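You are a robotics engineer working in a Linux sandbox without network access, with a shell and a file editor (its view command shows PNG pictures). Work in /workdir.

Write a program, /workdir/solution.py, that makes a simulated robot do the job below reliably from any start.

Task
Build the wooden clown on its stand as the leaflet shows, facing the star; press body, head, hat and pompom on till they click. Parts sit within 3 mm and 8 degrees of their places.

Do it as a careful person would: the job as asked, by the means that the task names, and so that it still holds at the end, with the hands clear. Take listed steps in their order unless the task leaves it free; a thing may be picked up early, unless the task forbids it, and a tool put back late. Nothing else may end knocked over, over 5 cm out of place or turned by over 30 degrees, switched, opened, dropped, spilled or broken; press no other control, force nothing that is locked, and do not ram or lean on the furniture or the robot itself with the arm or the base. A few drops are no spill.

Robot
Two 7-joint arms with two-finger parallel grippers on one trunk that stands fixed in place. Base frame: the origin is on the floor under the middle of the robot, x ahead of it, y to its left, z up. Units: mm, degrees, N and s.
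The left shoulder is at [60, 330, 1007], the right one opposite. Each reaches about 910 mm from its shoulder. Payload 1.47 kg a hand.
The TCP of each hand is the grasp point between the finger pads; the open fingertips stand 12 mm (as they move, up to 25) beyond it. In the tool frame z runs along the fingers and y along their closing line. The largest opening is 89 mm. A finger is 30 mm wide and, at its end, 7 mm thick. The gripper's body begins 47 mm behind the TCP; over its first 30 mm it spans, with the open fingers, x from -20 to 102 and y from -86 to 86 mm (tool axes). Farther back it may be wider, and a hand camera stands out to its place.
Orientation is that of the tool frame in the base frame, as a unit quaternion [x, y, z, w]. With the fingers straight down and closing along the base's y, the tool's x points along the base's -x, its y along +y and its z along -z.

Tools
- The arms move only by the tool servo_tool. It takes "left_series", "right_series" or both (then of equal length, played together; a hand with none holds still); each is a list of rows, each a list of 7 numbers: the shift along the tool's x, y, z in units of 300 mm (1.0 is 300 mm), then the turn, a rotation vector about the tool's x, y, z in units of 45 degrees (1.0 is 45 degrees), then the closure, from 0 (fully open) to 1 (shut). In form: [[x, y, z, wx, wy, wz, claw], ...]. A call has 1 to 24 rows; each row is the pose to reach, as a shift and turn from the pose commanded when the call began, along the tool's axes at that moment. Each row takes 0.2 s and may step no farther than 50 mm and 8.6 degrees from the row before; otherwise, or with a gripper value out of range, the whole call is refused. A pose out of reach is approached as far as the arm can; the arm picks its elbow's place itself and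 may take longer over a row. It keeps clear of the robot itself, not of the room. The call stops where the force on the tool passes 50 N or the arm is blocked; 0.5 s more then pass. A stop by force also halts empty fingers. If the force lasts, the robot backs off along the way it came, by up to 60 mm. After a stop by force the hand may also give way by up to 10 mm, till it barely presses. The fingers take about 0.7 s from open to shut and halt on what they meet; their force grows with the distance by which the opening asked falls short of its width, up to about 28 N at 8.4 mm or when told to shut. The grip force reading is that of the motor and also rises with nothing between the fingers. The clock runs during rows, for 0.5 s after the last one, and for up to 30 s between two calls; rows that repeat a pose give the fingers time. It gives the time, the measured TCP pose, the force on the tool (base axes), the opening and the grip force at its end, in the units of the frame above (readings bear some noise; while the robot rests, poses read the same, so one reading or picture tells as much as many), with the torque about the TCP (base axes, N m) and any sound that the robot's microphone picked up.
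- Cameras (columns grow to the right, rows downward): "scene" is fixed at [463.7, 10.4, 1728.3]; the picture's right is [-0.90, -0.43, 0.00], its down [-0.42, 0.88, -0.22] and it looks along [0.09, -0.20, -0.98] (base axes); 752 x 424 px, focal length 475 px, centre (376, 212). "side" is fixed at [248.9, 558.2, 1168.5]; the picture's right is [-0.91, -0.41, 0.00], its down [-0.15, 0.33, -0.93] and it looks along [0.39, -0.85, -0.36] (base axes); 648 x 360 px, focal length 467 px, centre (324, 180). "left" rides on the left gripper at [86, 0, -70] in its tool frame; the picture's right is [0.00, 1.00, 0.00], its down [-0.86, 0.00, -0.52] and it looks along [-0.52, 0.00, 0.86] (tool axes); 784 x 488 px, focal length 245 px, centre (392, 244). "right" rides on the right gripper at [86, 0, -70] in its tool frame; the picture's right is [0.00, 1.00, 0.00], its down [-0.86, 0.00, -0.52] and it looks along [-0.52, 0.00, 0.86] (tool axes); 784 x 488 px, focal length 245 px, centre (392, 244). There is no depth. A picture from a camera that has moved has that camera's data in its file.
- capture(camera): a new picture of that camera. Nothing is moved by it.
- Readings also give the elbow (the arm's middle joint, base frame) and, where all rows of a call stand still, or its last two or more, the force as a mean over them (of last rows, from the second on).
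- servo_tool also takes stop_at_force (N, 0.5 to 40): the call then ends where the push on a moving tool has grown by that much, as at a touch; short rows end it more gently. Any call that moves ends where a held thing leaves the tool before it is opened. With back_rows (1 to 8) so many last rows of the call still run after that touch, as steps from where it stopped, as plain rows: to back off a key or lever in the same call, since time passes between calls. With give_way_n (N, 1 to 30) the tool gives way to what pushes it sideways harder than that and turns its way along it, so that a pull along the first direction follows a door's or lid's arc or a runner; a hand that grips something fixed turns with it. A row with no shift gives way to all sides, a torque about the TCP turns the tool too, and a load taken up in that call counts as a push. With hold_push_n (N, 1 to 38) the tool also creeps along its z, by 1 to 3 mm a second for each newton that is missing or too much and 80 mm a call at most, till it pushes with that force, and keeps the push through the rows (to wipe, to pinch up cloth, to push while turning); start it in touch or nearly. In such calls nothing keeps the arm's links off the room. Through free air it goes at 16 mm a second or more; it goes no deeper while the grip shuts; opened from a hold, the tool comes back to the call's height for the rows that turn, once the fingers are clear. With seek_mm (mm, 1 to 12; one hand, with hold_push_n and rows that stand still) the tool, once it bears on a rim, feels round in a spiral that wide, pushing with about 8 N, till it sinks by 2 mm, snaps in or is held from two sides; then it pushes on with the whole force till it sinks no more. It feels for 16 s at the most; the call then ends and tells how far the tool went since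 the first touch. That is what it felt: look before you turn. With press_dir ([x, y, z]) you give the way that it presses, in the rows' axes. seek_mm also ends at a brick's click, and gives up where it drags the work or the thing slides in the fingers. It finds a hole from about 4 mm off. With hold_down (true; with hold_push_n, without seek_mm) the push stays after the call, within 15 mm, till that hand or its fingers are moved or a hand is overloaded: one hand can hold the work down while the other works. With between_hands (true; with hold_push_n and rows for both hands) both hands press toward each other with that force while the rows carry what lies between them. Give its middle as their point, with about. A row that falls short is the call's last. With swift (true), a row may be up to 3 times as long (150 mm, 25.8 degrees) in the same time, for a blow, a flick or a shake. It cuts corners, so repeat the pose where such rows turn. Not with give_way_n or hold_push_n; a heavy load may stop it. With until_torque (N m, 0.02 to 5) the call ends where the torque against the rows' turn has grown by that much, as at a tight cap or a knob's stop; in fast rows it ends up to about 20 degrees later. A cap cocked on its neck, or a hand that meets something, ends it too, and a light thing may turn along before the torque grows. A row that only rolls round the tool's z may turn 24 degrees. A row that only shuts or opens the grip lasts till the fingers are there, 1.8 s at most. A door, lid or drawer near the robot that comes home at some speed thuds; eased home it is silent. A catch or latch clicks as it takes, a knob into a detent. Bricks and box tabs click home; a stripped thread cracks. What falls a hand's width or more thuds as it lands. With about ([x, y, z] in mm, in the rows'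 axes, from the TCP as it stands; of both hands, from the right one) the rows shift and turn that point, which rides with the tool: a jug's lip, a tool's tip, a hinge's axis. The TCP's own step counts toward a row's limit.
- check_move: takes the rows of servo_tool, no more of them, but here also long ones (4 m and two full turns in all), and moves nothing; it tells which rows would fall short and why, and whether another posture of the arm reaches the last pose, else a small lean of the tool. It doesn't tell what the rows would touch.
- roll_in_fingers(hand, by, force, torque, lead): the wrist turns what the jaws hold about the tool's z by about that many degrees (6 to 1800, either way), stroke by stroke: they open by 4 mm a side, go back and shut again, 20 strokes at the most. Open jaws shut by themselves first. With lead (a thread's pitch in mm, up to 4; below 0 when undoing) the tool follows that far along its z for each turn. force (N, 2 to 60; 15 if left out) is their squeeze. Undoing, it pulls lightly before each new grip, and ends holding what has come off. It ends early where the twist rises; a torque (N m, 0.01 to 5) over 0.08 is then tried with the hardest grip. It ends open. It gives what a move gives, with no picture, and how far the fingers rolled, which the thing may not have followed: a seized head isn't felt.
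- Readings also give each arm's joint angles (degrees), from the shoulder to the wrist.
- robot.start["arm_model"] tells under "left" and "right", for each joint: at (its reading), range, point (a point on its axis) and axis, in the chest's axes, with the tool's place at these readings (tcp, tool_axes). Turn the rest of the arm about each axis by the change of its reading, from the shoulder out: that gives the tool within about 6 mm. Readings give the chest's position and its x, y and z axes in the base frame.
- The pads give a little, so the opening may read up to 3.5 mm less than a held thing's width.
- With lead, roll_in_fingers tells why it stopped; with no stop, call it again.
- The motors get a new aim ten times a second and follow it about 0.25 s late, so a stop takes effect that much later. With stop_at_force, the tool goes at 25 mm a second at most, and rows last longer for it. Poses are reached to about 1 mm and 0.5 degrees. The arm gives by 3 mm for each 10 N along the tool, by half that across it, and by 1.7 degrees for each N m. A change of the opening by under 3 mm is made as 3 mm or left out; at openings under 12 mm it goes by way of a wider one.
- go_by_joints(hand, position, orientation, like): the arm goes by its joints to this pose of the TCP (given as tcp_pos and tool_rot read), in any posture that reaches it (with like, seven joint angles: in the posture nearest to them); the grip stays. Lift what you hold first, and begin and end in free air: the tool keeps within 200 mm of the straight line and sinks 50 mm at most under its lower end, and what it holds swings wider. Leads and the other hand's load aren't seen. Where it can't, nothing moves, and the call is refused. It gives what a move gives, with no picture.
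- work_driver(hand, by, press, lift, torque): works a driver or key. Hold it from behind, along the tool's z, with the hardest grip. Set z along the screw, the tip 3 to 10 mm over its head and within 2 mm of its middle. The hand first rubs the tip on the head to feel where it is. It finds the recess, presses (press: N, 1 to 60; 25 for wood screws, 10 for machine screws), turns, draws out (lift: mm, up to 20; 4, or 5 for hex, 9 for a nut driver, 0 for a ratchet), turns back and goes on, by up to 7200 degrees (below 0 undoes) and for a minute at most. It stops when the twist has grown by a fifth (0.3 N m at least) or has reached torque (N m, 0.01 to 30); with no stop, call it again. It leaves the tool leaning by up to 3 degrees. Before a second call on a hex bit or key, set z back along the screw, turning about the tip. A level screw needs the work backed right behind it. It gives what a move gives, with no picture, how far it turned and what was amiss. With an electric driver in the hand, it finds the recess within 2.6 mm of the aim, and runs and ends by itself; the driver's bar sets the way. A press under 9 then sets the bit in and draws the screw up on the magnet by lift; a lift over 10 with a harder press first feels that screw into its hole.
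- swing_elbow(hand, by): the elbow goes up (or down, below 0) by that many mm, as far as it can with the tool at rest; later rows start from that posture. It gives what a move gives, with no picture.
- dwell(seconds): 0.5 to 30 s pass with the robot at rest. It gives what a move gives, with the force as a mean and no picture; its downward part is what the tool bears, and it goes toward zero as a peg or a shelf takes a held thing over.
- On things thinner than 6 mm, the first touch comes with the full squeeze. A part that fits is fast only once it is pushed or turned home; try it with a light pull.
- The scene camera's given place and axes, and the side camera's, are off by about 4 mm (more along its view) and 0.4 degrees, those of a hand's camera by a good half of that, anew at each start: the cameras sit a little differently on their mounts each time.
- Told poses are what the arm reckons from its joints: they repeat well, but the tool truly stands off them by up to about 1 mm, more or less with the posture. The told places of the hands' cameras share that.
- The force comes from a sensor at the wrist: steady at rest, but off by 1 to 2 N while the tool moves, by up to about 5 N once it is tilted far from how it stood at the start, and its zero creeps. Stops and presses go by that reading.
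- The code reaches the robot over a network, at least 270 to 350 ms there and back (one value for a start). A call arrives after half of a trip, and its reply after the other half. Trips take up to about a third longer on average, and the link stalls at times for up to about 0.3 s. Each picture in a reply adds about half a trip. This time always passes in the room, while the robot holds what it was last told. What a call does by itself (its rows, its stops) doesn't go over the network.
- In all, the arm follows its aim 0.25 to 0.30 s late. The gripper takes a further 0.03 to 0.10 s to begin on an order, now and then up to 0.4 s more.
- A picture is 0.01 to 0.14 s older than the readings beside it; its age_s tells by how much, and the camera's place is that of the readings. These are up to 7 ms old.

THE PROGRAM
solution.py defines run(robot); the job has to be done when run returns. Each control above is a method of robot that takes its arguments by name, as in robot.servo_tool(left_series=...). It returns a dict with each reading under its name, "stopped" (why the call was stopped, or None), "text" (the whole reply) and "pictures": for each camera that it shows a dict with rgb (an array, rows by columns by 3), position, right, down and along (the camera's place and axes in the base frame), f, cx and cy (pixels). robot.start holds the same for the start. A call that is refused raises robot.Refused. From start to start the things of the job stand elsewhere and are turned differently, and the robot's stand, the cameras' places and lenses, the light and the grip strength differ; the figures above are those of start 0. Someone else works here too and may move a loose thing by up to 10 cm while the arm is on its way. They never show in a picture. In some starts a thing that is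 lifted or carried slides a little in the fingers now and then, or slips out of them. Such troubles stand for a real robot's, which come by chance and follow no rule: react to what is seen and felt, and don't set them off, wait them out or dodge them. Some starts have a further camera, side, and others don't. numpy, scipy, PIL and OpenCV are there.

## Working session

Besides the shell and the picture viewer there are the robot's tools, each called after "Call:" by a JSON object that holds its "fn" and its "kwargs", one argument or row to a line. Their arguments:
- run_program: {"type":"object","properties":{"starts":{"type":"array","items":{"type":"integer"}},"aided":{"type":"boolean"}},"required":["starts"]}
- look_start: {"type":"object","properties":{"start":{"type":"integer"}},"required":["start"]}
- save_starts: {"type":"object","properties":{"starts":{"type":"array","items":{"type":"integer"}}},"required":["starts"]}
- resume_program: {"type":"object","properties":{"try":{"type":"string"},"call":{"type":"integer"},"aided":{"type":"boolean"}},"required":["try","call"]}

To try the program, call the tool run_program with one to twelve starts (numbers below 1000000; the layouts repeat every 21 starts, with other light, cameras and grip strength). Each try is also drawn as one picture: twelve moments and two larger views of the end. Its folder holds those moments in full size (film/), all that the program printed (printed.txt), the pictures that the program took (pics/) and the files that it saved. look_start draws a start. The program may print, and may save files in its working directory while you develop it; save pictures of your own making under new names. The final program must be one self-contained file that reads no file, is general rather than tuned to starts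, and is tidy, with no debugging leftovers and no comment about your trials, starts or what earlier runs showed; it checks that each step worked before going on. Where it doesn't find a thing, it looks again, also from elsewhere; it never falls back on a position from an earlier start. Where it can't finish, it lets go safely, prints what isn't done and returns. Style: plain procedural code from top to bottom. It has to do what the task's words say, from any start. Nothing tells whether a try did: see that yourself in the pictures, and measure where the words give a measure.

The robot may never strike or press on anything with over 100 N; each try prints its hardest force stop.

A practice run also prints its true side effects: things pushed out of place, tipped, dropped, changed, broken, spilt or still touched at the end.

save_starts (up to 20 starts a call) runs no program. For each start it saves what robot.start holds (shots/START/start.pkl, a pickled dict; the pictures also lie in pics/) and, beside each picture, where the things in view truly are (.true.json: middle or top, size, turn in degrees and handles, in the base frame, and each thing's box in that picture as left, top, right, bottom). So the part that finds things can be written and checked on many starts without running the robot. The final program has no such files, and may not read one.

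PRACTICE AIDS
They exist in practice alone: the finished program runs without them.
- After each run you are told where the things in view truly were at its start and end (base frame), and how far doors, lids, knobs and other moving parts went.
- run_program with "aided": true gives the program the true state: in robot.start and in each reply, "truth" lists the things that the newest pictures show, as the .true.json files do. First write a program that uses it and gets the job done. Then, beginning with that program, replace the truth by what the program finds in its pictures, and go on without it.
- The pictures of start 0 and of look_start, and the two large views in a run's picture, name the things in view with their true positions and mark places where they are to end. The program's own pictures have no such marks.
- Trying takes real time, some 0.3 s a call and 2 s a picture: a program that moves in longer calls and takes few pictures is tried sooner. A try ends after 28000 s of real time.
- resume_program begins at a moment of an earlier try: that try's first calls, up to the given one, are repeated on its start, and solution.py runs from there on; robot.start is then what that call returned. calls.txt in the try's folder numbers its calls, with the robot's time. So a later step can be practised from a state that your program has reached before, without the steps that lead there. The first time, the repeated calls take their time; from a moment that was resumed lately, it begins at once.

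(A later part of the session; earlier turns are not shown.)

```bash
cd /workdir && cat src/d_arms.py
```

```text
# ---------------------------------------------------------------- arms

JOINT_LOW = np.array([-165, -105, -165, 30, -165, -75, -168.0])
JOINT_HIGH = np.array([165, 108, 165, 170, 165, 140, 168.0])
LINK_RADII = np.array([65, 65, 68, 62, 62, 58, 52, 46, 42, 48, 56, 54, 56, 48, 46.0])


class Setback(Exception):
    """A step did not work as planned and has to be planned anew."""


class NoWay(Setback):
    """An arm was not moved, as no free way was found for it."""


def take_readings(reply):
    for hand in HANDS:
        ARMS[hand].update(
            pose=frame(reply[hand + '_tcp_pos'], Rotation.from_quat(reply[hand + '_tool_rot']).as_matrix()),
            joints=np.array(reply[hand + '_joint angles']), opening=reply[hand + '_width'],
            force=np.array(reply[hand + '_force']))
    LINK['time'] = reply['time']
    return reply


def load_arms(start):
    chest = np.array(start['chest position'])
    for hand in HANDS:
        model = start['arm_model'][hand]
        axes = unit(np.array(model['axis'], float))
        tool = Rotation.from_matrix(np.array(model['tool_axes']).T).as_matrix()
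        ARMS[hand] = dict(zero=np.array(model['at']), axes=axes, pivots=np.array(model['point']) + chest,
                          skews=np.array([np.cross(np.eye(3), axis) for axis in axes]),
                          tool=frame(np.array(model['tcp']) + chest, tool),
                          claw=0.0, mount=np.eye(4), load=None)
    take_readings(start)


def forward(hand, joints):
    """Tool poses for rows of joint angles, with a point on each joint's axis and that axis."""
    arm = ARMS[hand]
    angles = np.radians(np.atleast_2d(joints) - arm['zero'])[..., None, None]
    rotation, shift = np.tile(np.eye(3), (len(angles), 1, 1)), 0
    pivots, axes = [], []
    for i, skew in enumerate(arm['skews']):
        pivots.append(rotation @ arm['pivots'][i] + shift)
        axes.append(rotation @ arm['axes'][i])
        rotation = rotation @ (np.eye(3) + np.sin(angles[:, i]) * skew + (1 - np.cos(angles[:, i])) * (skew @ skew))
        shift = pivots[-1] - rotation @ arm['pivots'][i]
    return frame(shift, rotation) @ arm['tool'], np.stack(pivots, 1), np.stack(axes, 1)


def inverse(hand, poses, seed=None, rounds=30):
    """Joint angles for tool poses, and which are reached.  The elbow is kept upright and off the wall."""
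    poses = poses.reshape(-1, 4, 4)
    joints = np.tile([0.0, 30, 0, 80, 0, 45, 0], (len(poses), 1))
    if seed is None:
        side = 1 if hand == 'right' else -1
        joints[:, 0] = side * heading(poses[:, :3, 3] - 200 * poses[:, :3, 2] - ARMS[hand]['pivots'][0])
        rest = np.swapaxes(forward(hand, joints)[0][:, :3, :3], 1, 2) @ poses[:, :3, :3]
        roll = np.arctan2(rest[:, 1, 0] - rest[:, 0, 1], rest[:, 0, 0] + rest[:, 1, 1])
        joints[:, 6] = np.clip(side * np.degrees(roll), -165, 165)
    else:
        joints[:] = seed
    for step in range(rounds):
        now, pivots, axes = forward(hand, joints)
        error = np.c_[(poses[:, :3, 3] - now[:, :3, 3]) / 250,
                      np.radians(to_vector(poses[:, :3, :3] @ np.swapaxes(now[:, :3, :3], 1, 2)))]
        columns = np.concatenate([np.cross(axes, now[:, None, :3, 3] - pivots) / 250, axes], 2)
        jacobian = np.swapaxes(columns, 1, 2)
        early = step < rounds - 6
        pull = -np.radians(joints) * [0, 0, 0.3, 0, 0.09, 0, 0] * (early and seed is None)
        if early and hand == 'right':
            forearm = pivots[:, 3] + 40 * axes[:, 4] - 72 * axes[:, 3]
            inward = np.cross(axes[:, :3], forearm[:, None] - pivots[:, :3])[..., 1]
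            pull[:, :3] += inward * np.maximum(0, ROOM['wall'] + 135 - forearm[:, 1:2]) / 50000
        damped = jacobian @ columns + np.eye(6) * (0.01 if early else 1e-4)
        change = columns @ np.linalg.solve(damped, error[..., None] - jacobian @ pull[..., None])
        change = np.degrees(change[..., 0] + pull)
        change *= np.minimum(1, 20 / (np.abs(change).max(1, keepdims=True) + 1e-9))
        joints = np.clip(joints + change, JOINT_LOW, JOINT_HIGH)
    now = forward(hand, joints)[0]
    return joints, (length(poses[:, :3, 3] - now[:, :3, 3]) < 1) & (np.abs(poses - now)[:, :3, :3].max((1, 2)) < 0.006)


def strain(joints):
    """Grows from nothing as postures near a joint's limit or a straight arm."""
    slack = np.minimum(joints - JOINT_LOW, JOINT_HIGH - joints)
    return (np.maximum(0, 1 - slack / 20) ** 2).sum(-1)


def link_balls(hand, joints):
    """Tool poses, and the centres of balls (with LINK_RADII) that cover the arm."""
    poses, pivots, axes = forward(hand, joints)
    side = 1 if hand == 'left' else -1
    shoulder, elbow, wrist = pivots[:, 1], pivots[:, 3], pivots[:, 4]
    upper, fore, elbow_out, wrist_out = (side * axes[:, i] * sign for i, sign in ((2, -1), (4, -1), (3, 1), (5, 1)))
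    flange, knuckle = (poses[:, :3, 3] - back * poses[:, :3, 2] for back in (150, 250))
    return poses, np.stack([
        shoulder + 130 * upper, shoulder + 215 * upper, elbow - 20 * elbow_out, elbow + 72 * elbow_out,
        wrist - 310 * fore + 55 * elbow_out, wrist - 245 * fore + 20 * elbow_out, wrist - 180 * fore,
        wrist - 120 * fore + 55 * wrist_out, wrist - 60 * fore + 80 * wrist_out, wrist + 70 * wrist_out,
        wrist - 15 * wrist_out, (wrist + knuckle) / 2, knuckle, (knuckle + flange) / 2, flange], 1)


def room_gap(points):
    """How far points are from the table top, the side wall and the leaflets that lean back."""
    height = points[..., 2] - ROOM['top']
    return np.minimum(np.minimum(height, points[..., 1] - ROOM['wall']),
                      (np.interp(points[..., 1], *ROOM['leaflet']) - points[..., 0]) * 0.96 + height * 0.28)


def hand_points(opening):
    opening = round(opening)
    if ('skin', opening) not in MODELS:
        pieces = hand_pieces(opening)
        MODELS['skin', opening] = np.concatenate([surface(pieces[:6], 4)[0], surface(pieces[6:], 9)[0]]
                                                 + [piece['corners'] for piece in pieces])
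    return MODELS['skin', opening]


def hand_gap(poses, opening, points, most=60.0):
    """How far a hand at each of these poses stays from some points, up to most."""
    gaps = np.full(len(poses), float(most))
    if not len(poses):
        return gaps
    spots = poses[:, :3, 3]
    points = points[((points > spots.min(0) - 180 - most) & (points < spots.max(0) + 180 + most)).all(1)]
    for start in range(0, len(poses) if len(points) else 0, 64):
        back = invert(poses[start:start + 64]).astype(np.float32)
        x, y, z = np.swapaxes(back[:, :3, :3] @ points.T.astype(np.float32) + back[:, :3, 3:], 0, 1)
        y = np.abs(y)
        near = (z < 26 + most) & (z > -160 - most) & (y < opening / 2 + 48 + most) & (np.abs(x - 30) < 88 + most)
        near &= (z < -45 + most) | ((np.abs(x) < 19 + most) & (y < opening / 2 + 42 + most))
        owner = start + np.nonzero(near)[0]
        pieces = hand_pieces(opening)
        np.minimum.at(gaps, owner, distance_to(pieces[:10:2] + pieces[10:], np.c_[x[near], y[near], z[near]]))
    return gaps


def points_of(things, spacing=None):
    points = np.concatenate([apply(thing['pose'], MODELS[thing['kind']]['points']) for thing in things]
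                            + [np.zeros((0, 3))])
    return points if spacing is None else points[thin_out(points, spacing)]


def known_things(*but):
    return [thing for thing in THINGS if not thing.get('lost') and all(thing is not other for other in but)]


def standing_things():
    return [thing for thing in known_things() if all(thing is not ARMS[hand]['load'] for hand in HANDS)]


def arm_gaps(hand, joints, obstacles, other_joints=None):
    """How far an arm's links, short of the hand, stay from the room, some points and the other arm."""
    _, balls = link_balls(hand, joints)
    gaps = (room_gap(balls) - LINK_RADII).min(1)
    high = obstacles[obstacles[:, 2] > balls[..., 2].min() - 120]
    if len(high):
        high = high[thin_out(high, 15)]
        gaps = np.minimum(gaps, (length(balls[:, 6:, None] - high).min(2) - LINK_RADII[6:]).min(1))
    if other_joints is not None:
        others = link_balls(OTHER[hand], other_joints)[1]
        apart = length(balls[:, :, None] - others[:, None]) - LINK_RADII[:, None] - LINK_RADII
        gaps = np.minimum(gaps, apart.min((1, 2)))
    return gaps


def free_gaps(hand, joints, obstacles, other_joints=None):
    """How far an arm, its hand and its load stay from everything, the other arm included."""
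    arm, other = ARMS[hand], ARMS[OTHER[hand]]
    other_joints = other['joints'] if other_joints is None else other_joints
    other_pose, other_balls = link_balls(OTHER[hand], other_joints)
    beside = [obstacles, apply(other_pose[0], hand_points(other['opening']))]
    if other['load'] is not None:
        beside.append(apply(other_pose[0] @ other['grip'], MODELS[other['load']['kind']]['points'][::4]))
    beside = np.concatenate(beside)
    poses = forward(hand, joints)[0]
    corners = np.concatenate([piece['corners'] for piece in hand_pieces(arm['opening'])])
    gaps = np.minimum(arm_gaps(hand, joints, beside, other_joints), hand_gap(poses, arm['opening'], beside))
    if arm['load'] is not None:
        model = MODELS[arm['load']['kind']]
        corners = np.concatenate([corners, apply(arm['grip'], model['hull'][thin_out(model['hull'], 8)])])
        for i, local in enumerate(apply(invert(poses @ arm['grip']), beside)):
            near = local[length(local - model['middle']) < model['radius'] + 30]
            gaps[i] = distance_to(model['core'], near).min(initial=gaps[i])
    corners = apply(poses, corners)
    gaps = np.minimum(gaps, (length(corners[:, :, None] - other_balls[0]) - LINK_RADII).min((1, 2)))
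    return np.minimum(gaps, room_gap(corners).min(1))


def all_obstacles():
    return np.concatenate([points_of(standing_things(), 6), ROOM['clutter']])


def leg_is_free(hand, start, end, obstacles):
    """Whether the straight way between two postures keeps clear, and keeps a load over the table."""
    way = np.linspace(start, end, int(np.abs(end - start).max() / 4) + 3)
    gaps = free_gaps(hand, way, obstacles)
    from_ends = np.minimum(np.abs(way - start).max(1), np.abs(way - end).max(1))
    needed = np.minimum(20, min(gaps[0], gaps[-1]) - 4 + 0.2 * from_ends)
    reach = forward(hand, way)[0][:, 0, 3]
    over = ARMS[hand]['load'] is None or reach.min() > min(ROOM['front'] + 30, reach[0], reach[-1]) - 15
    return over and (gaps >= needed).all()


def route(hand, goal):
    """Postures that lead the arm freely to a goal: straight, else raised, else by a detour."""
    start, obstacles = ARMS[hand]['joints'], all_obstacles()
    if leg_is_free(hand, start, goal, obstacles):
        return [goal]
    ends = np.array([start, goal])
    poses = forward(hand, ends)[0]
    back = unit(ARMS[hand]['pivots'][0] - poses[:, :3, 3]) * [1, 1, 0]
    outs = [[start], [goal]]
    for rise, draw in ((40, 0), (90, 0), (40, 50), (150, 30), (90, 90)):
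        raised, reached = inverse(hand, shifted(poses, rise * UP + draw * back), ends, 14)
        for end in (0, 1):
            if reached[end] and leg_is_free(hand, ends[end], raised[end], obstacles):
                outs[end].append(raised[end])
        if leg_is_free(hand, outs[0][-1], outs[1][-1], obstacles):
            return [outs[0][-1]] * (len(outs[0]) > 1) + [outs[1][-1]] * (len(outs[1]) > 1) + [goal]
    for attempt in range(150):
        first, last = (RNG.integers(len(out)) for out in outs)
        a, b = outs[0][first], outs[1][last]
        stray = RNG.normal(0, 0.6 + attempt / 80, 7) * [14, 12, 14, 12, 20, 20, 20]
        middle = np.clip(a + (b - a) * RNG.uniform(0.2, 0.8) + stray, JOINT_LOW, JOINT_HIGH)
        if (free_gaps(hand, middle[None], obstacles)[0] > 30
                and leg_is_free(hand, a, middle, obstacles) and leg_is_free(hand, middle, b, obstacles)):
            return [a] * int(first > 0) + [middle] + [b] * int(last > 0) + [goal]
    raise NoWay('no free way for the %s arm' % hand)


def hop_size(hand, start, end):
    """The share of a leg that go_by_joints can take at once, with the tool near its straight line."""
    share = min(1.0, 100 / (np.abs(end - start).max() + 1e-6))
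    while share > 0.1:
        spots = forward(hand, np.linspace(start, start + share * (end - start), 12))[0][:, :3, 3]
        if (length(spots - np.linspace(spots[0], spots[-1], 12)).max() < 110
                and spots[:, 2].min() > spots[[0, -1], 2].min() - 25):
            break
        share *= 0.7
    return share


def travel(hand, goal):
    """Takes an arm to a posture through free air."""
    arm, caution = ARMS[hand], 1.0
    way = route(hand, goal)
    for _ in range(40):
        share = hop_size(hand, arm['joints'], way[0]) * caution
        share = 1 / np.ceil(1 / share - 1e-6)
        posture = arm['joints'] + share * (way[0] - arm['joints'])
        pose = forward(hand, posture)[0][0]
        try:
            reply = take_readings(LINK['robot'].go_by_joints(
                hand=hand, position=pose[:3, 3].tolist(), like=posture.tolist(),
                orientation=Rotation.from_matrix(pose[:3, :3]).as_quat().tolist()))
        except LINK['robot'].Refused as refusal:
            log('refused', hand, arm['joints'], posture, refusal)  # DEV
            caution /= 2
            if caution < 0.1:
                raise Setback('the %s arm finds no way: %s' % (hand, refusal))
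            continue
        log('hop', hand, pose[:3, 3], 'q', posture.round(), 'dq', (arm['joints'] - posture).round(), reply['stopped'])  # DEV
        if reply['stopped'] or length(arm['pose'][:3, 3] - pose[:3, 3]) > 15:
            log(reply['text'])  # DEV
            raise Setback('the %s arm was stopped on its way' % hand)
        carry_load(hand)
        if np.abs(arm['joints'] - posture).max() > 40:
            way = route(hand, goal)
        elif share == 1:
            way, caution = way[1:], 1.0
            if not way:
                take_readings(LINK['robot'].dwell(seconds=0.5))
                return carry_load(hand)
    raise Setback('the %s arm does not arrive' % hand)


def carry_load(hand):
    """Moves what a hand holds along with it, and notices when it is gone."""
    arm = ARMS[hand]
    part = arm['load']
    if part is not None and arm['opening'] < 2:
        arm['load'], part['lost'], part['fallen'] = None, True, True
        raise Setback('the %s slipped out of the %s hand' % (part['kind'], hand))
    if part is not None:
        part['pose'] = arm['pose'] @ arm['grip']


def glide(hand, goals, stride=25.0, rest=0, **options):
    """Moves the tool along straight lines through some poses, by at most stride mm a row."""
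    arm = ARMS[hand]
    here, way = arm['pose'], []
    for goal in goals:
        shift, swing = goal[:3, 3] - here[:3, 3], to_vector(goal[:3, :3] @ here[:3, :3].T)
        count = int(max(1, np.ceil(length(shift) / stride), np.ceil(length(swing) / 5)))
        shares = np.arange(1, count + 1)[:, None] / count
        way += list(frame(here[:3, 3] + shares * shift, from_vector(shares * swing) @ here[:3, :3]))
        here = goal
    way += [here] * rest
    here = arm['pose']
    while way:
        steps = invert(here) @ np.array(way[:24])
        rows = np.c_[steps[:, :3, 3] / 300, to_vector(steps[:, :3, :3]) / 45, np.full(len(steps), arm['claw'])]
        reply = take_readings(LINK['robot'].servo_tool(**{hand + '_series': rows.tolist()}, **options))
        here, way = way[:24][-1], way[24:]
        carry_load(hand)
        log('glide', hand, arm['pose'][:3, 3], 'err', arm['pose'][:3, 3] - here[:3, 3], 'F', arm['force'], 'w', arm['opening'], reply['stopped'], remarks(reply))  # DEV
        if reply['stopped']:
            break
    return reply


def set_opening(hand, opening):
    """Moves the fingers and waits for them; an opening of nothing grips with full force."""
    ARMS[hand]['claw'] = float(np.clip(1 - opening / FULL_OPENING, 0, 1))
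    return glide(hand, [ARMS[hand]['pose']], rest=2)


def snapshot(hand):
    """A picture from a hand's camera, with the places of both hands in it."""
    arm = ARMS[hand]
    shot = LINK['robot'].capture(camera=hand)
    picture = picture_from(shot['pictures'][hand])
    arm['pose'] = picture['told'] @ invert(CAMERA_MOUNT)
    carry_load(hand)
    picture.update(hand=hand, pose=picture['told'] @ arm['mount'],
                   hands=[(hand_pieces(ARMS[h]['opening'])[:10 if h == hand else None], ARMS[h]['pose']) for h in HANDS])
    if 'table' in arm:
        develop(picture, arm['table'])
    keep(picture, shot)  # DEV
    return picture


def picture_from(shot):
    axes = Rotation.from_matrix(np.array([shot['right'], shot['down'], shot['along']]).T).as_matrix()
    pose = frame(shot['position'], axes)
    return dict(raw=shot['rgb'], told=pose, pose=pose, f=shot['f'], centre=np.array([shot['cx'], shot['cy']], float),
                hand=None, hands=[])
```

```bash
cd /workdir && cat src/e_survey.py src/f_plan.py
```

```text
# ---------------------------------------------------------------- survey

SURVEY_VIEWS = {       # TCP, azimuth, tilt and roll: varied enough to calibrate the cameras
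    'right': [((560, -340, 905), 0, 25, 0), ((620, -300, 905), 0, 8, -75), ((710, -330, 905), -5, 40, 0),
              ((620, -190, 905), 5, 68, 0), ((700, -120, 905), 18, 35, 0), ((580, -170, 905), 0, 8, 75)],
    'left': [((560, 190, 905), -5, 25, 0), ((620, 150, 905), -10, 8, -75), ((710, 160, 905), -10, 40, 0),
             ((610, 40, 905), -15, 68, 0), ((700, -10, 905), -25, 35, 0), ((570, 20, 905), -20, 8, 75)]}
PARKING = {'right': frame((500, -300, 1060), aim(5, 25)), 'left': frame((500, 320, 1060), aim(0, 25))}


def park(hand):
    if np.abs(ARMS[hand]['joints'] - ARMS[hand]['parked']).max() > 15:
        travel(hand, ARMS[hand]['parked'])


def measure_room(pictures):
    """Finds the table's front edge, the wall at its right and the foot of the leaflets."""
    xs, ys = np.arange(400, 920, 2.0), np.arange(-800, 300, 2.0)
    spots = np.stack(np.broadcast_arrays(xs[:, None], ys, ROOM['top']), -1)
    votes, views = 0, 1e-9
    for picture in pictures:
        index, seen = index_at(picture, spots)
        weight = seen / project(picture, spots)[1] ** 2
        votes, views = votes + weight * MODELS['colours'][index, TABLE], views + weight
    table = cv2.morphologyEx((votes / views > 0.5).astype(np.uint8), cv2.MORPH_OPEN, np.ones((7, 7)))
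    count, labels, sizes, _ = cv2.connectedComponentsWithStats(table)
    table = labels == 1 + sizes[1:, cv2.CC_STAT_AREA].argmax() if count > 1 else table
    wide = np.flatnonzero(table.sum(0) > 50)
    if len(wide) < 120:
        return
    ends = xs[::-1][table[::-1].argmax(0)] * table.any(0)
    foot = np.percentile(ends[wide[50:]], 30)
    ROOM.update(wall=ys[wide[0]] - 2, front=np.median(xs[table[:, wide].argmax(0)]) - 8,
                leaflet=(ys, np.maximum(foot, cv2.erode(ends[None], np.ones((1, 21)))[0])))


def measure_clutter(pictures):
    """Fills with points the space over the table that no picture shows to be empty or taken by a known thing."""
    cells = np.moveaxis(np.mgrid[ROOM['front'] + 15:850:4, ROOM['wall'] + 15:400:4, 4:120:4], 0, -1) + ROOM['top'] * UP
    empty, views = 0, 0
    for picture in pictures:
        known = ~uncovered(picture, bodies_in(picture, THINGS)[2:])
        plain = (MODELS['colours'][picture['index'], TABLE] > 0.5) | (cv2.dilate(np.uint8(known), np.ones((4, 4))) > 0)
        free, seen = index_at(dict(picture, index=plain), cells)
        eye = picture['pose'][:3, 3]
        behind = eye + (cells - eye) * ((eye[2] - ROOM['top']) / np.maximum(eye[2] - cells[..., 2:], 1))
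        seen &= free | ((behind[..., 0] > ROOM['front'] + 12) & (room_gap(behind + 10 * UP) > 7))
        empty, views = empty + (free & seen), views + seen
    full = empty < 0.15 * views + 0.5 * (views < 6)
    full[..., 0] = ndimage.binary_opening(full[..., 0] & (views[..., 0] > 1), np.ones((2, 2)))
    for level in range(1, full.shape[2]):
        below = full[..., level - 1]
        full[..., level] &= below | ndimage.binary_dilation(below) & (views[..., level] > 2)
    ROOM['clutter'] = cells[full & ~ndimage.binary_erosion(full, border_value=1)]


def vantages(hand, target, ideal, spread=1.0, count=500):
    """Tool poses and postures from which a hand's camera looks at a spot, roughly along an ideal direction."""
    ways = unit(unit(ideal) + RNG.normal(0, 0.22 * spread, (count, 3)))
    sights = unit(np.c_[RNG.uniform(-0.35, 0.35, count), RNG.uniform(-0.45, 0.05, count), np.ones(count)])
    squared = from_vector(unit(np.cross(sights, UP)) * angle_between(sights, UP)[:, None])
    axes = aim(heading(ways), angle_between(ways, -UP), RNG.uniform(-180, 180, count)) @ squared
    poses = frame(target - ways * RNG.uniform(105, 150 + 50 * spread, (count, 1)), axes) @ invert(CAMERA_MOUNT)
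    poses = poses[room_gap(apply(poses, hand_points(FULL_OPENING)[::25])).min(1) > 12]
    joints, reached = inverse(hand, poses)
    return poses[reached], joints[reached]


def watch(hand, target, ideal, things=(), apart=()):
    """Takes a picture from a free place that shows a spot and some things well, and not as other pictures do."""
    obstacles, other = all_obstacles(), ARMS[OTHER[hand]]
    marks = [apply(thing['pose'], MODELS[thing['kind']]['points']) for thing in things] + [target[None]]
    marks = np.concatenate([points[np.argsort(length(points - target))[:200:10]] for points in marks])
    bodies = [(hand_pieces(other['opening']), other['pose'])] + [
        (MODELS[thing['kind']]['core'], thing['pose']) for thing in THINGS
        if all(thing is not shown for shown in things) and length(centre_of(thing) - target) < 150]
    for spread in (1.0, 2.0, 3.0):
        poses, joints = vantages(hand, target, ideal, spread)
        eyes = (poses @ CAMERA_MOUNT)[:, :3, 3]
        costs = (angle_between(target - eyes, ideal) / 25 + length(target - eyes) / 50
                 + np.abs(joints - ARMS[hand]['joints']).max(1, initial=0) / 120 + 2 * strain(joints))
        for picture in apart:
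            costs += np.maximum(0, 65 - angle_between(target - eyes, target - picture['pose'][:3, 3])) / 12
        best = np.argsort(costs)[:120]
        best = best[free_gaps(hand, joints[best], obstacles) > 18] if len(best) else best
        if len(best) < 8 / spread ** 2:
            continue
        hidden = [(first_hits(eyes[i], marks - eyes[i], bodies)[0] < 0.97).mean() for i in best[:30]]
        for i in best[np.argsort(costs[best[:30]] + 4 * np.array(hidden))][:6]:
            try:
                travel(hand, joints[i])
            except NoWay:
                continue
            return snapshot(hand)
    raise NoWay('the %s hand finds no place to look from' % hand)


def sweep(hands):
    """Pictures of the whole table from high up."""
    pictures = []
    for hand in hands:
        park(OTHER[hand])
        for position, azimuth, tilt, roll in SURVEY_VIEWS[hand]:
            for rise in (0, 50, 100):
                pose = frame(np.maximum(position, (0, ROOM['wall'] + 175, 0)) + rise * UP, aim(azimuth, tilt, roll))
                joints, reached = inverse(hand, pose)
                if reached[0] and free_gaps(hand, joints, all_obstacles())[0] > 10:
                    travel(hand, joints[0])
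                    pictures.append(snapshot(hand))
                    break
        park(hand)
    return pictures


def take_stock(pictures):
    """Looks for everything; what is not found for certain counts as lost."""
    for thorough in (False, True):
        for kind in SEARCH_ORDER:
            if sum(thing['kind'] == kind for thing in THINGS) < SEARCH_ORDER.count(kind):
                thing = look_for(pictures, kind, THINGS, seeds=12 if thorough else 4)
                if thing and thing['score'] > SURE[kind] - 0.2 * thorough:
                    THINGS.append(thing)


def survey(start):
    """Looks the table over with both hands: calibrates their cameras, measures the room and finds the things."""
    ROOM.update(top=740.0, front=490.0, wall=-480.0, leaflet=([0], [845.0]),
                clutter=np.mgrid[490:850:25, -600:400:25, 860:861].reshape(3, -1).T)
    scene = picture_from(start['pictures']['scene'])
    develop(scene, table_colour([scene]))
    measure_room([scene])
    for hand in HANDS:
        ARMS[hand]['parked'] = inverse(hand, PARKING[hand])[0][0]
    park(HANDS[1])
    pictures = sweep(HANDS)
    study(pictures)


def study(pictures):
    for hand in HANDS:
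        ARMS[hand]['table'] = table_colour([picture for picture in pictures if picture['hand'] == hand])
    for picture in pictures:
        develop(picture, ARMS[picture['hand']]['table'])
    fit(pictures, [], [], reaches=(16, 10, 6, 3, 2), calibrate=True)
    measure_room(pictures)
    take_stock(pictures)
    marks = [thing for thing in THINGS if thing['kind'] in ('stand', 'bead', 'hat', 'shoe', 'body')]
    fit(pictures, marks, [leeway_at_rest(thing) for thing in marks], [thing for thing in THINGS if all(
        thing is not mark for mark in marks)], (3, 2, 2), calibrate=True)
    measure_clutter(pictures)
    log('room', ROOM['front'], ROOM['wall'], ROOM['leaflet'][1].min(), 'clutter', len(ROOM['clutter']), 'found', len(THINGS), [(t['kind'], round(float(t['score']), 2)) for t in THINGS])  # DEV
# ---------------------------------------------------------------- planning grips

ROUND = ('frill', 'bead', 'ruff', 'hair', 'hat', 'pompom', 'balloon')
TWO_SIDED = ('frill', 'bead', 'ruff', 'hair')
TIP_SPOTS = ((0, 4), (12, 3), (-12, 3))               # on the pad: off its middle, and back from its tip
DEEP_SPOTS = ((0, 12), (0, 6), (8, 7), (-8, 7))
PINCHES = dict(     # where the pads meet a part, its width there, their closing line, and an axis that this may turn about
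    shoe=[((0, 0, 6.5), 20.7, 0, None), ((0, -19, 6.5), 22.4, 0, None), ((0, -10, 6.5), 40.5, 1, None)],
    frill=[((0, 0, 6), 25.8, 0, None)], bead=[((0, 0, 12), 25.6, 0, None)],
    body=[((0, 0, 18), 58.4, 0, None), ((0, 0, 18), 37.6, 1, None)],
    arm=[((3, 0, 8), 15.0, 1, 0), ((18, 0, 8), 14.2, 1, 0), ((28, 0, 8), 13.6, 1, 0),
         ((19.1, 0, 8), 53.8, 0, None)],
    ruff=[((0, 0, 6), 53.0, 0, None)], head=[((0, 0, 20), 46.4, 0, 2)], hair=[((0, 0, 6), 44.0, 0, None)],
    hat=[((0, 0, 6), 29.0, 0, None)], pompom=[((0, 0, 6.5), 17.0, 0, None)],
    balloon=[((0, 0, 101), 26.7, 0, None), ((0, 0, 64), 4.9, 0, None), ((0, 0, 45), 4.9, 0, None)])
PLAY = 8.0             # by so much the fingers open wider than a part, at least
BACK_OFF = 45.0        # from so far back along the fingers a hand comes in
REGRIP_COST = 7.0


def backed(tools, distance):
    return shifted(tools, -distance * tools[..., :3, 2])


def grips_for(part, odd=False):
    """Ways to hold a part: the tool's poses in the part's frame, the widths held, and a cost for slight holds.

    Odd grips come from above in random ways, some of them askew, for a part that is hard to get at.
    """
    kind, up = part['kind'], part['pose'][2, :3]
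    spots = np.array(DEEP_SPOTS if kind in ('bead', 'body', 'head', 'balloon') else TIP_SPOTS, float)
    pitches = np.arange(0, 181 if kind in ROUND else 360, 15.0)
    found = []
    for middle, width, closing, axis in PINCHES[kind]:
        lines = np.eye(3)[[closing]]
        if axis is not None:
            level = unit(np.cross(np.eye(3)[axis], up + 1e-3))
            lines = from_vector(np.arange(0, 180, 15.0)[:, None] * np.eye(3)[axis]) @ level
        down = np.eye(3)[2 if axis is None else axis] * -1
        axes = np.stack([np.cross(lines, down), lines, np.tile(down, (len(lines), 1))], -1)
        axes = (axes[:, None, None] @ turn('YZ', pitches[:, None], np.array([0, 180]))).reshape(-1, 3, 3)
        for askew in (0, 8, 25) if odd else (0,):
            tried = axes
            if odd:
                tried = np.repeat(axes[(axes[:, :, 2] @ up < -0.2) & (np.abs(axes[:, :, 1] @ up) < 0.2)], 5, 0)
                swings = RNG.uniform(-1, 1, (2, len(tried), 1))
                tried = from_vector(askew * swings[0] * up) @ tried @ from_vector(swings[1] * (0, 8, 0))
            held = frame(np.c_[-spots[:, 0], 0 * spots[:, 0], spots[:, 1] - fingertip(width)])
            tools = (frame(middle, tried[:, None]) @ held).reshape(-1, 4, 4)
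            slight = np.tile(3 / np.minimum(15 - np.abs(spots[:, 0]), spots[:, 1]), len(tried)) + askew / 12
            span = width + 8 * (askew > 10)
            fits = hand_gap(tools, span + 4, MODELS[kind]['points'][::2], 2) > 0.8
            found.append((tools[fits], np.full(fits.sum(), span), slight[fits] + 2 * (kind == 'arm' and closing == 0)))
    return [np.concatenate(column) for column in zip(*found)]


def alike_poses(kind, pose):
    """All the poses in which a part fills the same place."""
    if kind not in ROUND:
        return pose[None]
    up = pose[2, :3]
    spins = turn('Z', np.arange(0, 360, 15.0) + (heading(up) + 90 if abs(up[2]) < 0.9 else 0))
    if kind in TWO_SIDED and up[2] < 0.7:
        spins = np.concatenate([spins, spins @ turn('X', 180)])
    middle = MODELS[kind]['middle'] * UP
    return pose @ frame(middle - spins @ middle, spins)


def rate(hand, tools, widths, obstacles, rise, alone=False):
    """What it costs a hand to hold something at each tool pose, to back off and to rise; and its postures."""
    costs, postures = np.full(len(tools), np.inf), np.zeros((len(tools), 7))
    wrists = backed(tools, 250)[:, :3, 3]
    near = np.flatnonzero((length(wrists - ARMS[hand]['pivots'][1]) < 740) & (room_gap(wrists) > 55))
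    smear = np.concatenate([obstacles - drop * UP for drop in np.linspace(0, rise, int(rise / 5) + 2)])
    smear = np.concatenate([obstacles, smear[thin_out(smear, 3)]])
    smear = smear[smear[:, 2] > ROOM['top']]
    for width in np.unique(widths[near]):
        live = near[widths[near] == width]
        for opening in (width, width + PLAY):
            corners = np.concatenate([piece['corners'] for piece in hand_pieces(opening)])
            live = live[room_gap(apply(tools[live], corners[:16])).min(1) > 1]
            live = live[room_gap(apply(tools[live], corners[16:])).min(1) > 3]
        if not len(live):
            continue
        joints, reached = inverse(hand, tools[live])
        live, joints = live[reached], joints[reached]
        gaps = hand_gap(tools[live], width + PLAY, smear, 12)
        live, joints, gaps = live[gaps > 1], joints[gaps > 1], gaps[gaps > 1]
        if not len(live):
            continue
        fine = hand_gap(backed(tools[live], BACK_OFF / 2), width + PLAY, obstacles, 12) > 1
        effort, room = 0, 60
        for poses in (tools[live], backed(tools[live], BACK_OFF), shifted(tools[live], rise * UP)):
            moved, reached = inverse(hand, poses, joints, 9)
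            fine &= reached & (np.abs(moved - joints).max(1) < 40)
            effort = np.maximum(effort, strain(moved))
            room = np.minimum(room, arm_gaps(hand, moved, obstacles, None if alone else ARMS[OTHER[hand]]['parked']))
        sight = angle_between(tools[live, :3, :3] @ (-1, 0, 1), -UP)
        cost = (4 * effort + 3 * np.maximum(0, 1 - gaps / 8) ** 2 + 3 * np.maximum(0, 1 - room / 40) ** 2
                + 0.5 * (sight / 45) ** 2)
        costs[live], postures[live] = np.where(fine & (room > 8), cost, np.inf), joints
    return costs, postures


def rate_places(hand, places, grips, widths, obstacles, rise):
    """For rows of alike part poses and some grips: the least costs, with their part poses and postures."""
    tools = places[:, None] @ grips[None, :, None]
    costs, postures = rate(hand, tools.reshape(-1, 4, 4), np.broadcast_to(widths[:, None], tools.shape[:3]).ravel(),
                           obstacles, rise)
    costs = costs.reshape(tools.shape[:3])
    row, grip, best = np.arange(len(places))[:, None], np.arange(len(grips)), costs.argmin(2)
    return costs.min(2), places[row, best], postures.reshape(costs.shape + (7,))[row, grip, best]


def obstacles_besides(part):
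    return np.concatenate([points_of([thing for thing in standing_things() if thing is not part]), ROOM['clutter']])


def rate_seats(hand, part, seats, entry, grips, widths):
    """Like rate_places, for the best of some seats.  A ring may be let go higher up its peg, at a cost."""
    kind, obstacles = part['kind'], obstacles_besides(part)
    costs, places, postures = np.full(len(grips), np.inf), np.zeros((len(grips), 4, 4)), np.zeros((len(grips), 7))
    for drop in [drop for drop in (0, 6, 13, 22, 33, 46) if drop == 0 or (kind in LOOSE and drop <= entry - 7)]:
        toll = np.sqrt(drop / 4)
        open_ = np.flatnonzero(costs > toll + 1)
        rows = np.concatenate([alike_poses(kind, shifted(seat, drop * UP)) for seat in seats])[None]
        cost, place, posture = (column[0] for column in
                                rate_places(hand, rows, grips[open_], widths[open_], obstacles, entry - drop + HOVER))
        better = cost + toll < costs[open_]
        chosen = open_[better]
        costs[chosen], places[chosen], postures[chosen] = cost[better] + toll, place[better], posture[better]
    return costs, places, postures


def free_spots(part, count):
    """Roomy spots on the table, within easy reach."""
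    spots = np.mgrid[ROOM['front'] + 50:730:12, ROOM['wall'] + 110:170:12].reshape(2, -1).T
    taken = obstacles_besides(part)
    room = length(spots[:, None] - taken[thin_out(taken * [1, 1, 0], 6), :2]).min(1) - MODELS[part['kind']]['radius']
    worth = np.where(room > 8, np.minimum(room, 50) - length(spots - (580, -90)) / 12, -np.inf)
    found = []
    while len(found) < count and np.isfinite(worth.max()):
        found.append(np.r_[spots[worth.argmax()], 0])
        worth[length(spots - found[-1][:2]) < 90] = -np.inf
    return found


def resting_places(part):
    """Rows of alike poses in which a part may be set down, and what each costs."""
    kind = part['kind']
    rests, others = [np.eye(3)] * (kind not in ('arm', 'balloon')), MODELS[kind]['rests']
    while len(others) and len(rests) < 4:
        close = angle_between(others[:, None, 2], others[:, 2]) < 25
        common = close.sum(1).argmax()
        if all(angle_between(others[common, 2], rest[2]) > 40 for rest in rests) and not (
                kind in ROUND and any(abs(others[common, 2, 2] - rest[2, 2]) < 0.3 for rest in rests)):
            rests.append(others[common])
        others = others[~close[common]]
    rows, costs = [], []
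    for spot in free_spots(part, 3):
        for rest in rests:
            flat = abs(rest[2, 2]) > 0.95
            for yaw in [0] if flat and kind in ROUND else range(0, 360, 30):
                rows.append(alike_poses(kind, set_on_table(kind, turn('Z', yaw) @ rest, spot)))
                costs.append(0.0 if flat else 2.0)
    widest = max(map(len, rows), default=1)
    return np.array([np.resize(row, (widest, 4, 4)) for row in rows]).reshape(-1, widest, 4, 4), np.array(costs)


def rate_meetings(grips, widths):
    """For each pair of grips what it costs that both hands hold the part at once."""
    gaps = np.full((len(grips), len(grips)), -1.0)
    apart = angle_between(grips[:, None, :3, 2], grips[:, :3, 2])
    for width in np.unique(widths):
        for i in np.flatnonzero(widths == width):
            others = np.flatnonzero(apart[i] > 80)
            points = hand_points(width + PLAY)
            points = apply(grips[i], points[(points[:, 2] > -12) | (np.arange(len(points)) % 4 == 0)])
            for other in np.unique(widths[others]):
                same = others[widths[others] == other]
                gaps[i, same] = hand_gap(grips[same], other + PLAY, points, 10)
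    gaps = np.minimum(gaps, gaps.T)
    return np.where(gaps > 2, 4 * np.maximum(0, 1 - gaps / 9) ** 2 + ((apart - 150) / 60) ** 2, np.inf)


def next_move(part, seats, entry):
    """The first move of the cheapest way that takes a part to a seat, by way of other grips if need be.

    A move names an action ('pick', 'mount', 'set down' or 'pass'), the hand, the grip with its
    width and, except for passing, the part's pose and the arm's posture.
    """
    grips, widths, slight = grips_for(part)
    plain = len(grips)
    holder = next((hand for hand in HANDS if ARMS[hand]['load'] is part), None)
    obstacles, first = obstacles_besides(part), {}
    if holder:
        grips, widths = np.r_[[invert(ARMS[holder]['grip'])], grips], np.r_[ARMS[holder]['width'], widths]
        slight = np.r_[0, slight]
        for hand in HANDS:
            first[hand] = np.where((np.arange(len(grips)) == 0) & (hand == holder), 0, np.inf)
    else:
        lying = alike_poses(part['kind'], part['pose'])[None]
        for odd in (False, True):
            if odd:
                grips, widths, slight = map(np.concatenate, zip((grips, widths, slight), grips_for(part, odd)))
            picks = {hand: [column[0] for column in rate_places(hand, lying, grips, widths, obstacles, LIFT)]
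                     for hand in HANDS}
            first = {hand: picks[hand][0] + slight + part.get('misses', 0) * RNG.random(len(grips)) for hand in HANDS}
            if min(first[hand].min() for hand in HANDS) < 4.5 or part['kind'] in ROUND:
                break
    index = np.flatnonzero(np.isfinite(first['right']) | np.isfinite(first['left']))
    if not len(index):
        raise Setback('no hand can grip the %s where it is' % part['kind'])
    for widen in (False, True):
        if widen:
            spare = np.arange(int(bool(holder)), plain)
            spare = RNG.permutation(spare)[:900]
            ranks = [first[hand] for hand in HANDS] + [np.full(len(grips), np.inf) for hand in HANDS]
            for hand, rank in zip(HANDS, ranks[2:]):
                rank[spare] = rate_seats(hand, part, seats, entry, grips[spare], widths[spare])[0] + slight[spare]
            best = [np.argsort(rank + 1.5 * RNG.random(len(rank)))[:min(50, np.isfinite(rank).sum())] for rank in ranks]
            index = np.unique(np.concatenate(best + [spare[:50]]))
        mounts = {hand: rate_seats(hand, part, seats, entry, grips[index], widths[index]) for hand in HANDS}
        ways = {hand: mounts[hand][0][None] for hand in HANDS}
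        if widen:
            places, tolls = resting_places(part)
            rests = {hand: rate_places(hand, places, grips[index], widths[index], obstacles, LIFT) for hand in HANDS}
            meetings = rate_meetings(grips[index], widths[index])
            fresh = np.where((index == 0) & bool(holder), np.inf, slight[index] + REGRIP_COST)
            for _ in range(3):
                onward = {hand: ways[hand].min(0) + fresh for hand in HANDS}
                from_rest = tolls + np.minimum(*[(rests[hand][0] + onward[hand]).min(1) for hand in HANDS])
                ways = {hand: np.r_[mounts[hand][0][None], meetings.T + onward[OTHER[hand]][:, None],
                                    rests[hand][0] + from_rest[:, None]] for hand in HANDS}
        totals = np.array([first[hand][index] + ways[hand].min(0) for hand in HANDS])
        if totals.min() < REGRIP_COST + 3 * (holder is None):
            break
    if not np.isfinite(totals.min()):
        raise Setback('no way is found to bring the %s to its place' % part['kind'])
    h, i = np.unravel_index(totals.argmin(), totals.shape)
    hand, way = HANDS[h], ways[HANDS[h]][:, i].argmin()
    move = dict(hand=hand, grip=grips[index[i]], width=widths[index[i]])
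    log('plan', part['kind'], hand, 'total %.1f' % totals.min(), 'first %.1f' % first[hand][index[i]], 'then', 'mount' if way == 0 else 'pass' if way <= len(index) else 'set down', 'grips', len(grips), len(index))  # DEV
    if not holder:
        return dict(move, action='pick', place=picks[hand][1][index[i]], posture=picks[hand][2][index[i]])
    if way == 0:
        return dict(move, action='mount', place=mounts[hand][1][i], posture=mounts[hand][2][i])
    if way <= len(index):
        return dict(action='pass', hand=OTHER[hand], grip=grips[index[way - 1]], width=widths[index[way - 1]])
    row = way - 1 - len(index)
    return dict(move, action='set down', place=rests[hand][1][row, i], posture=rests[hand][2][row, i])
```

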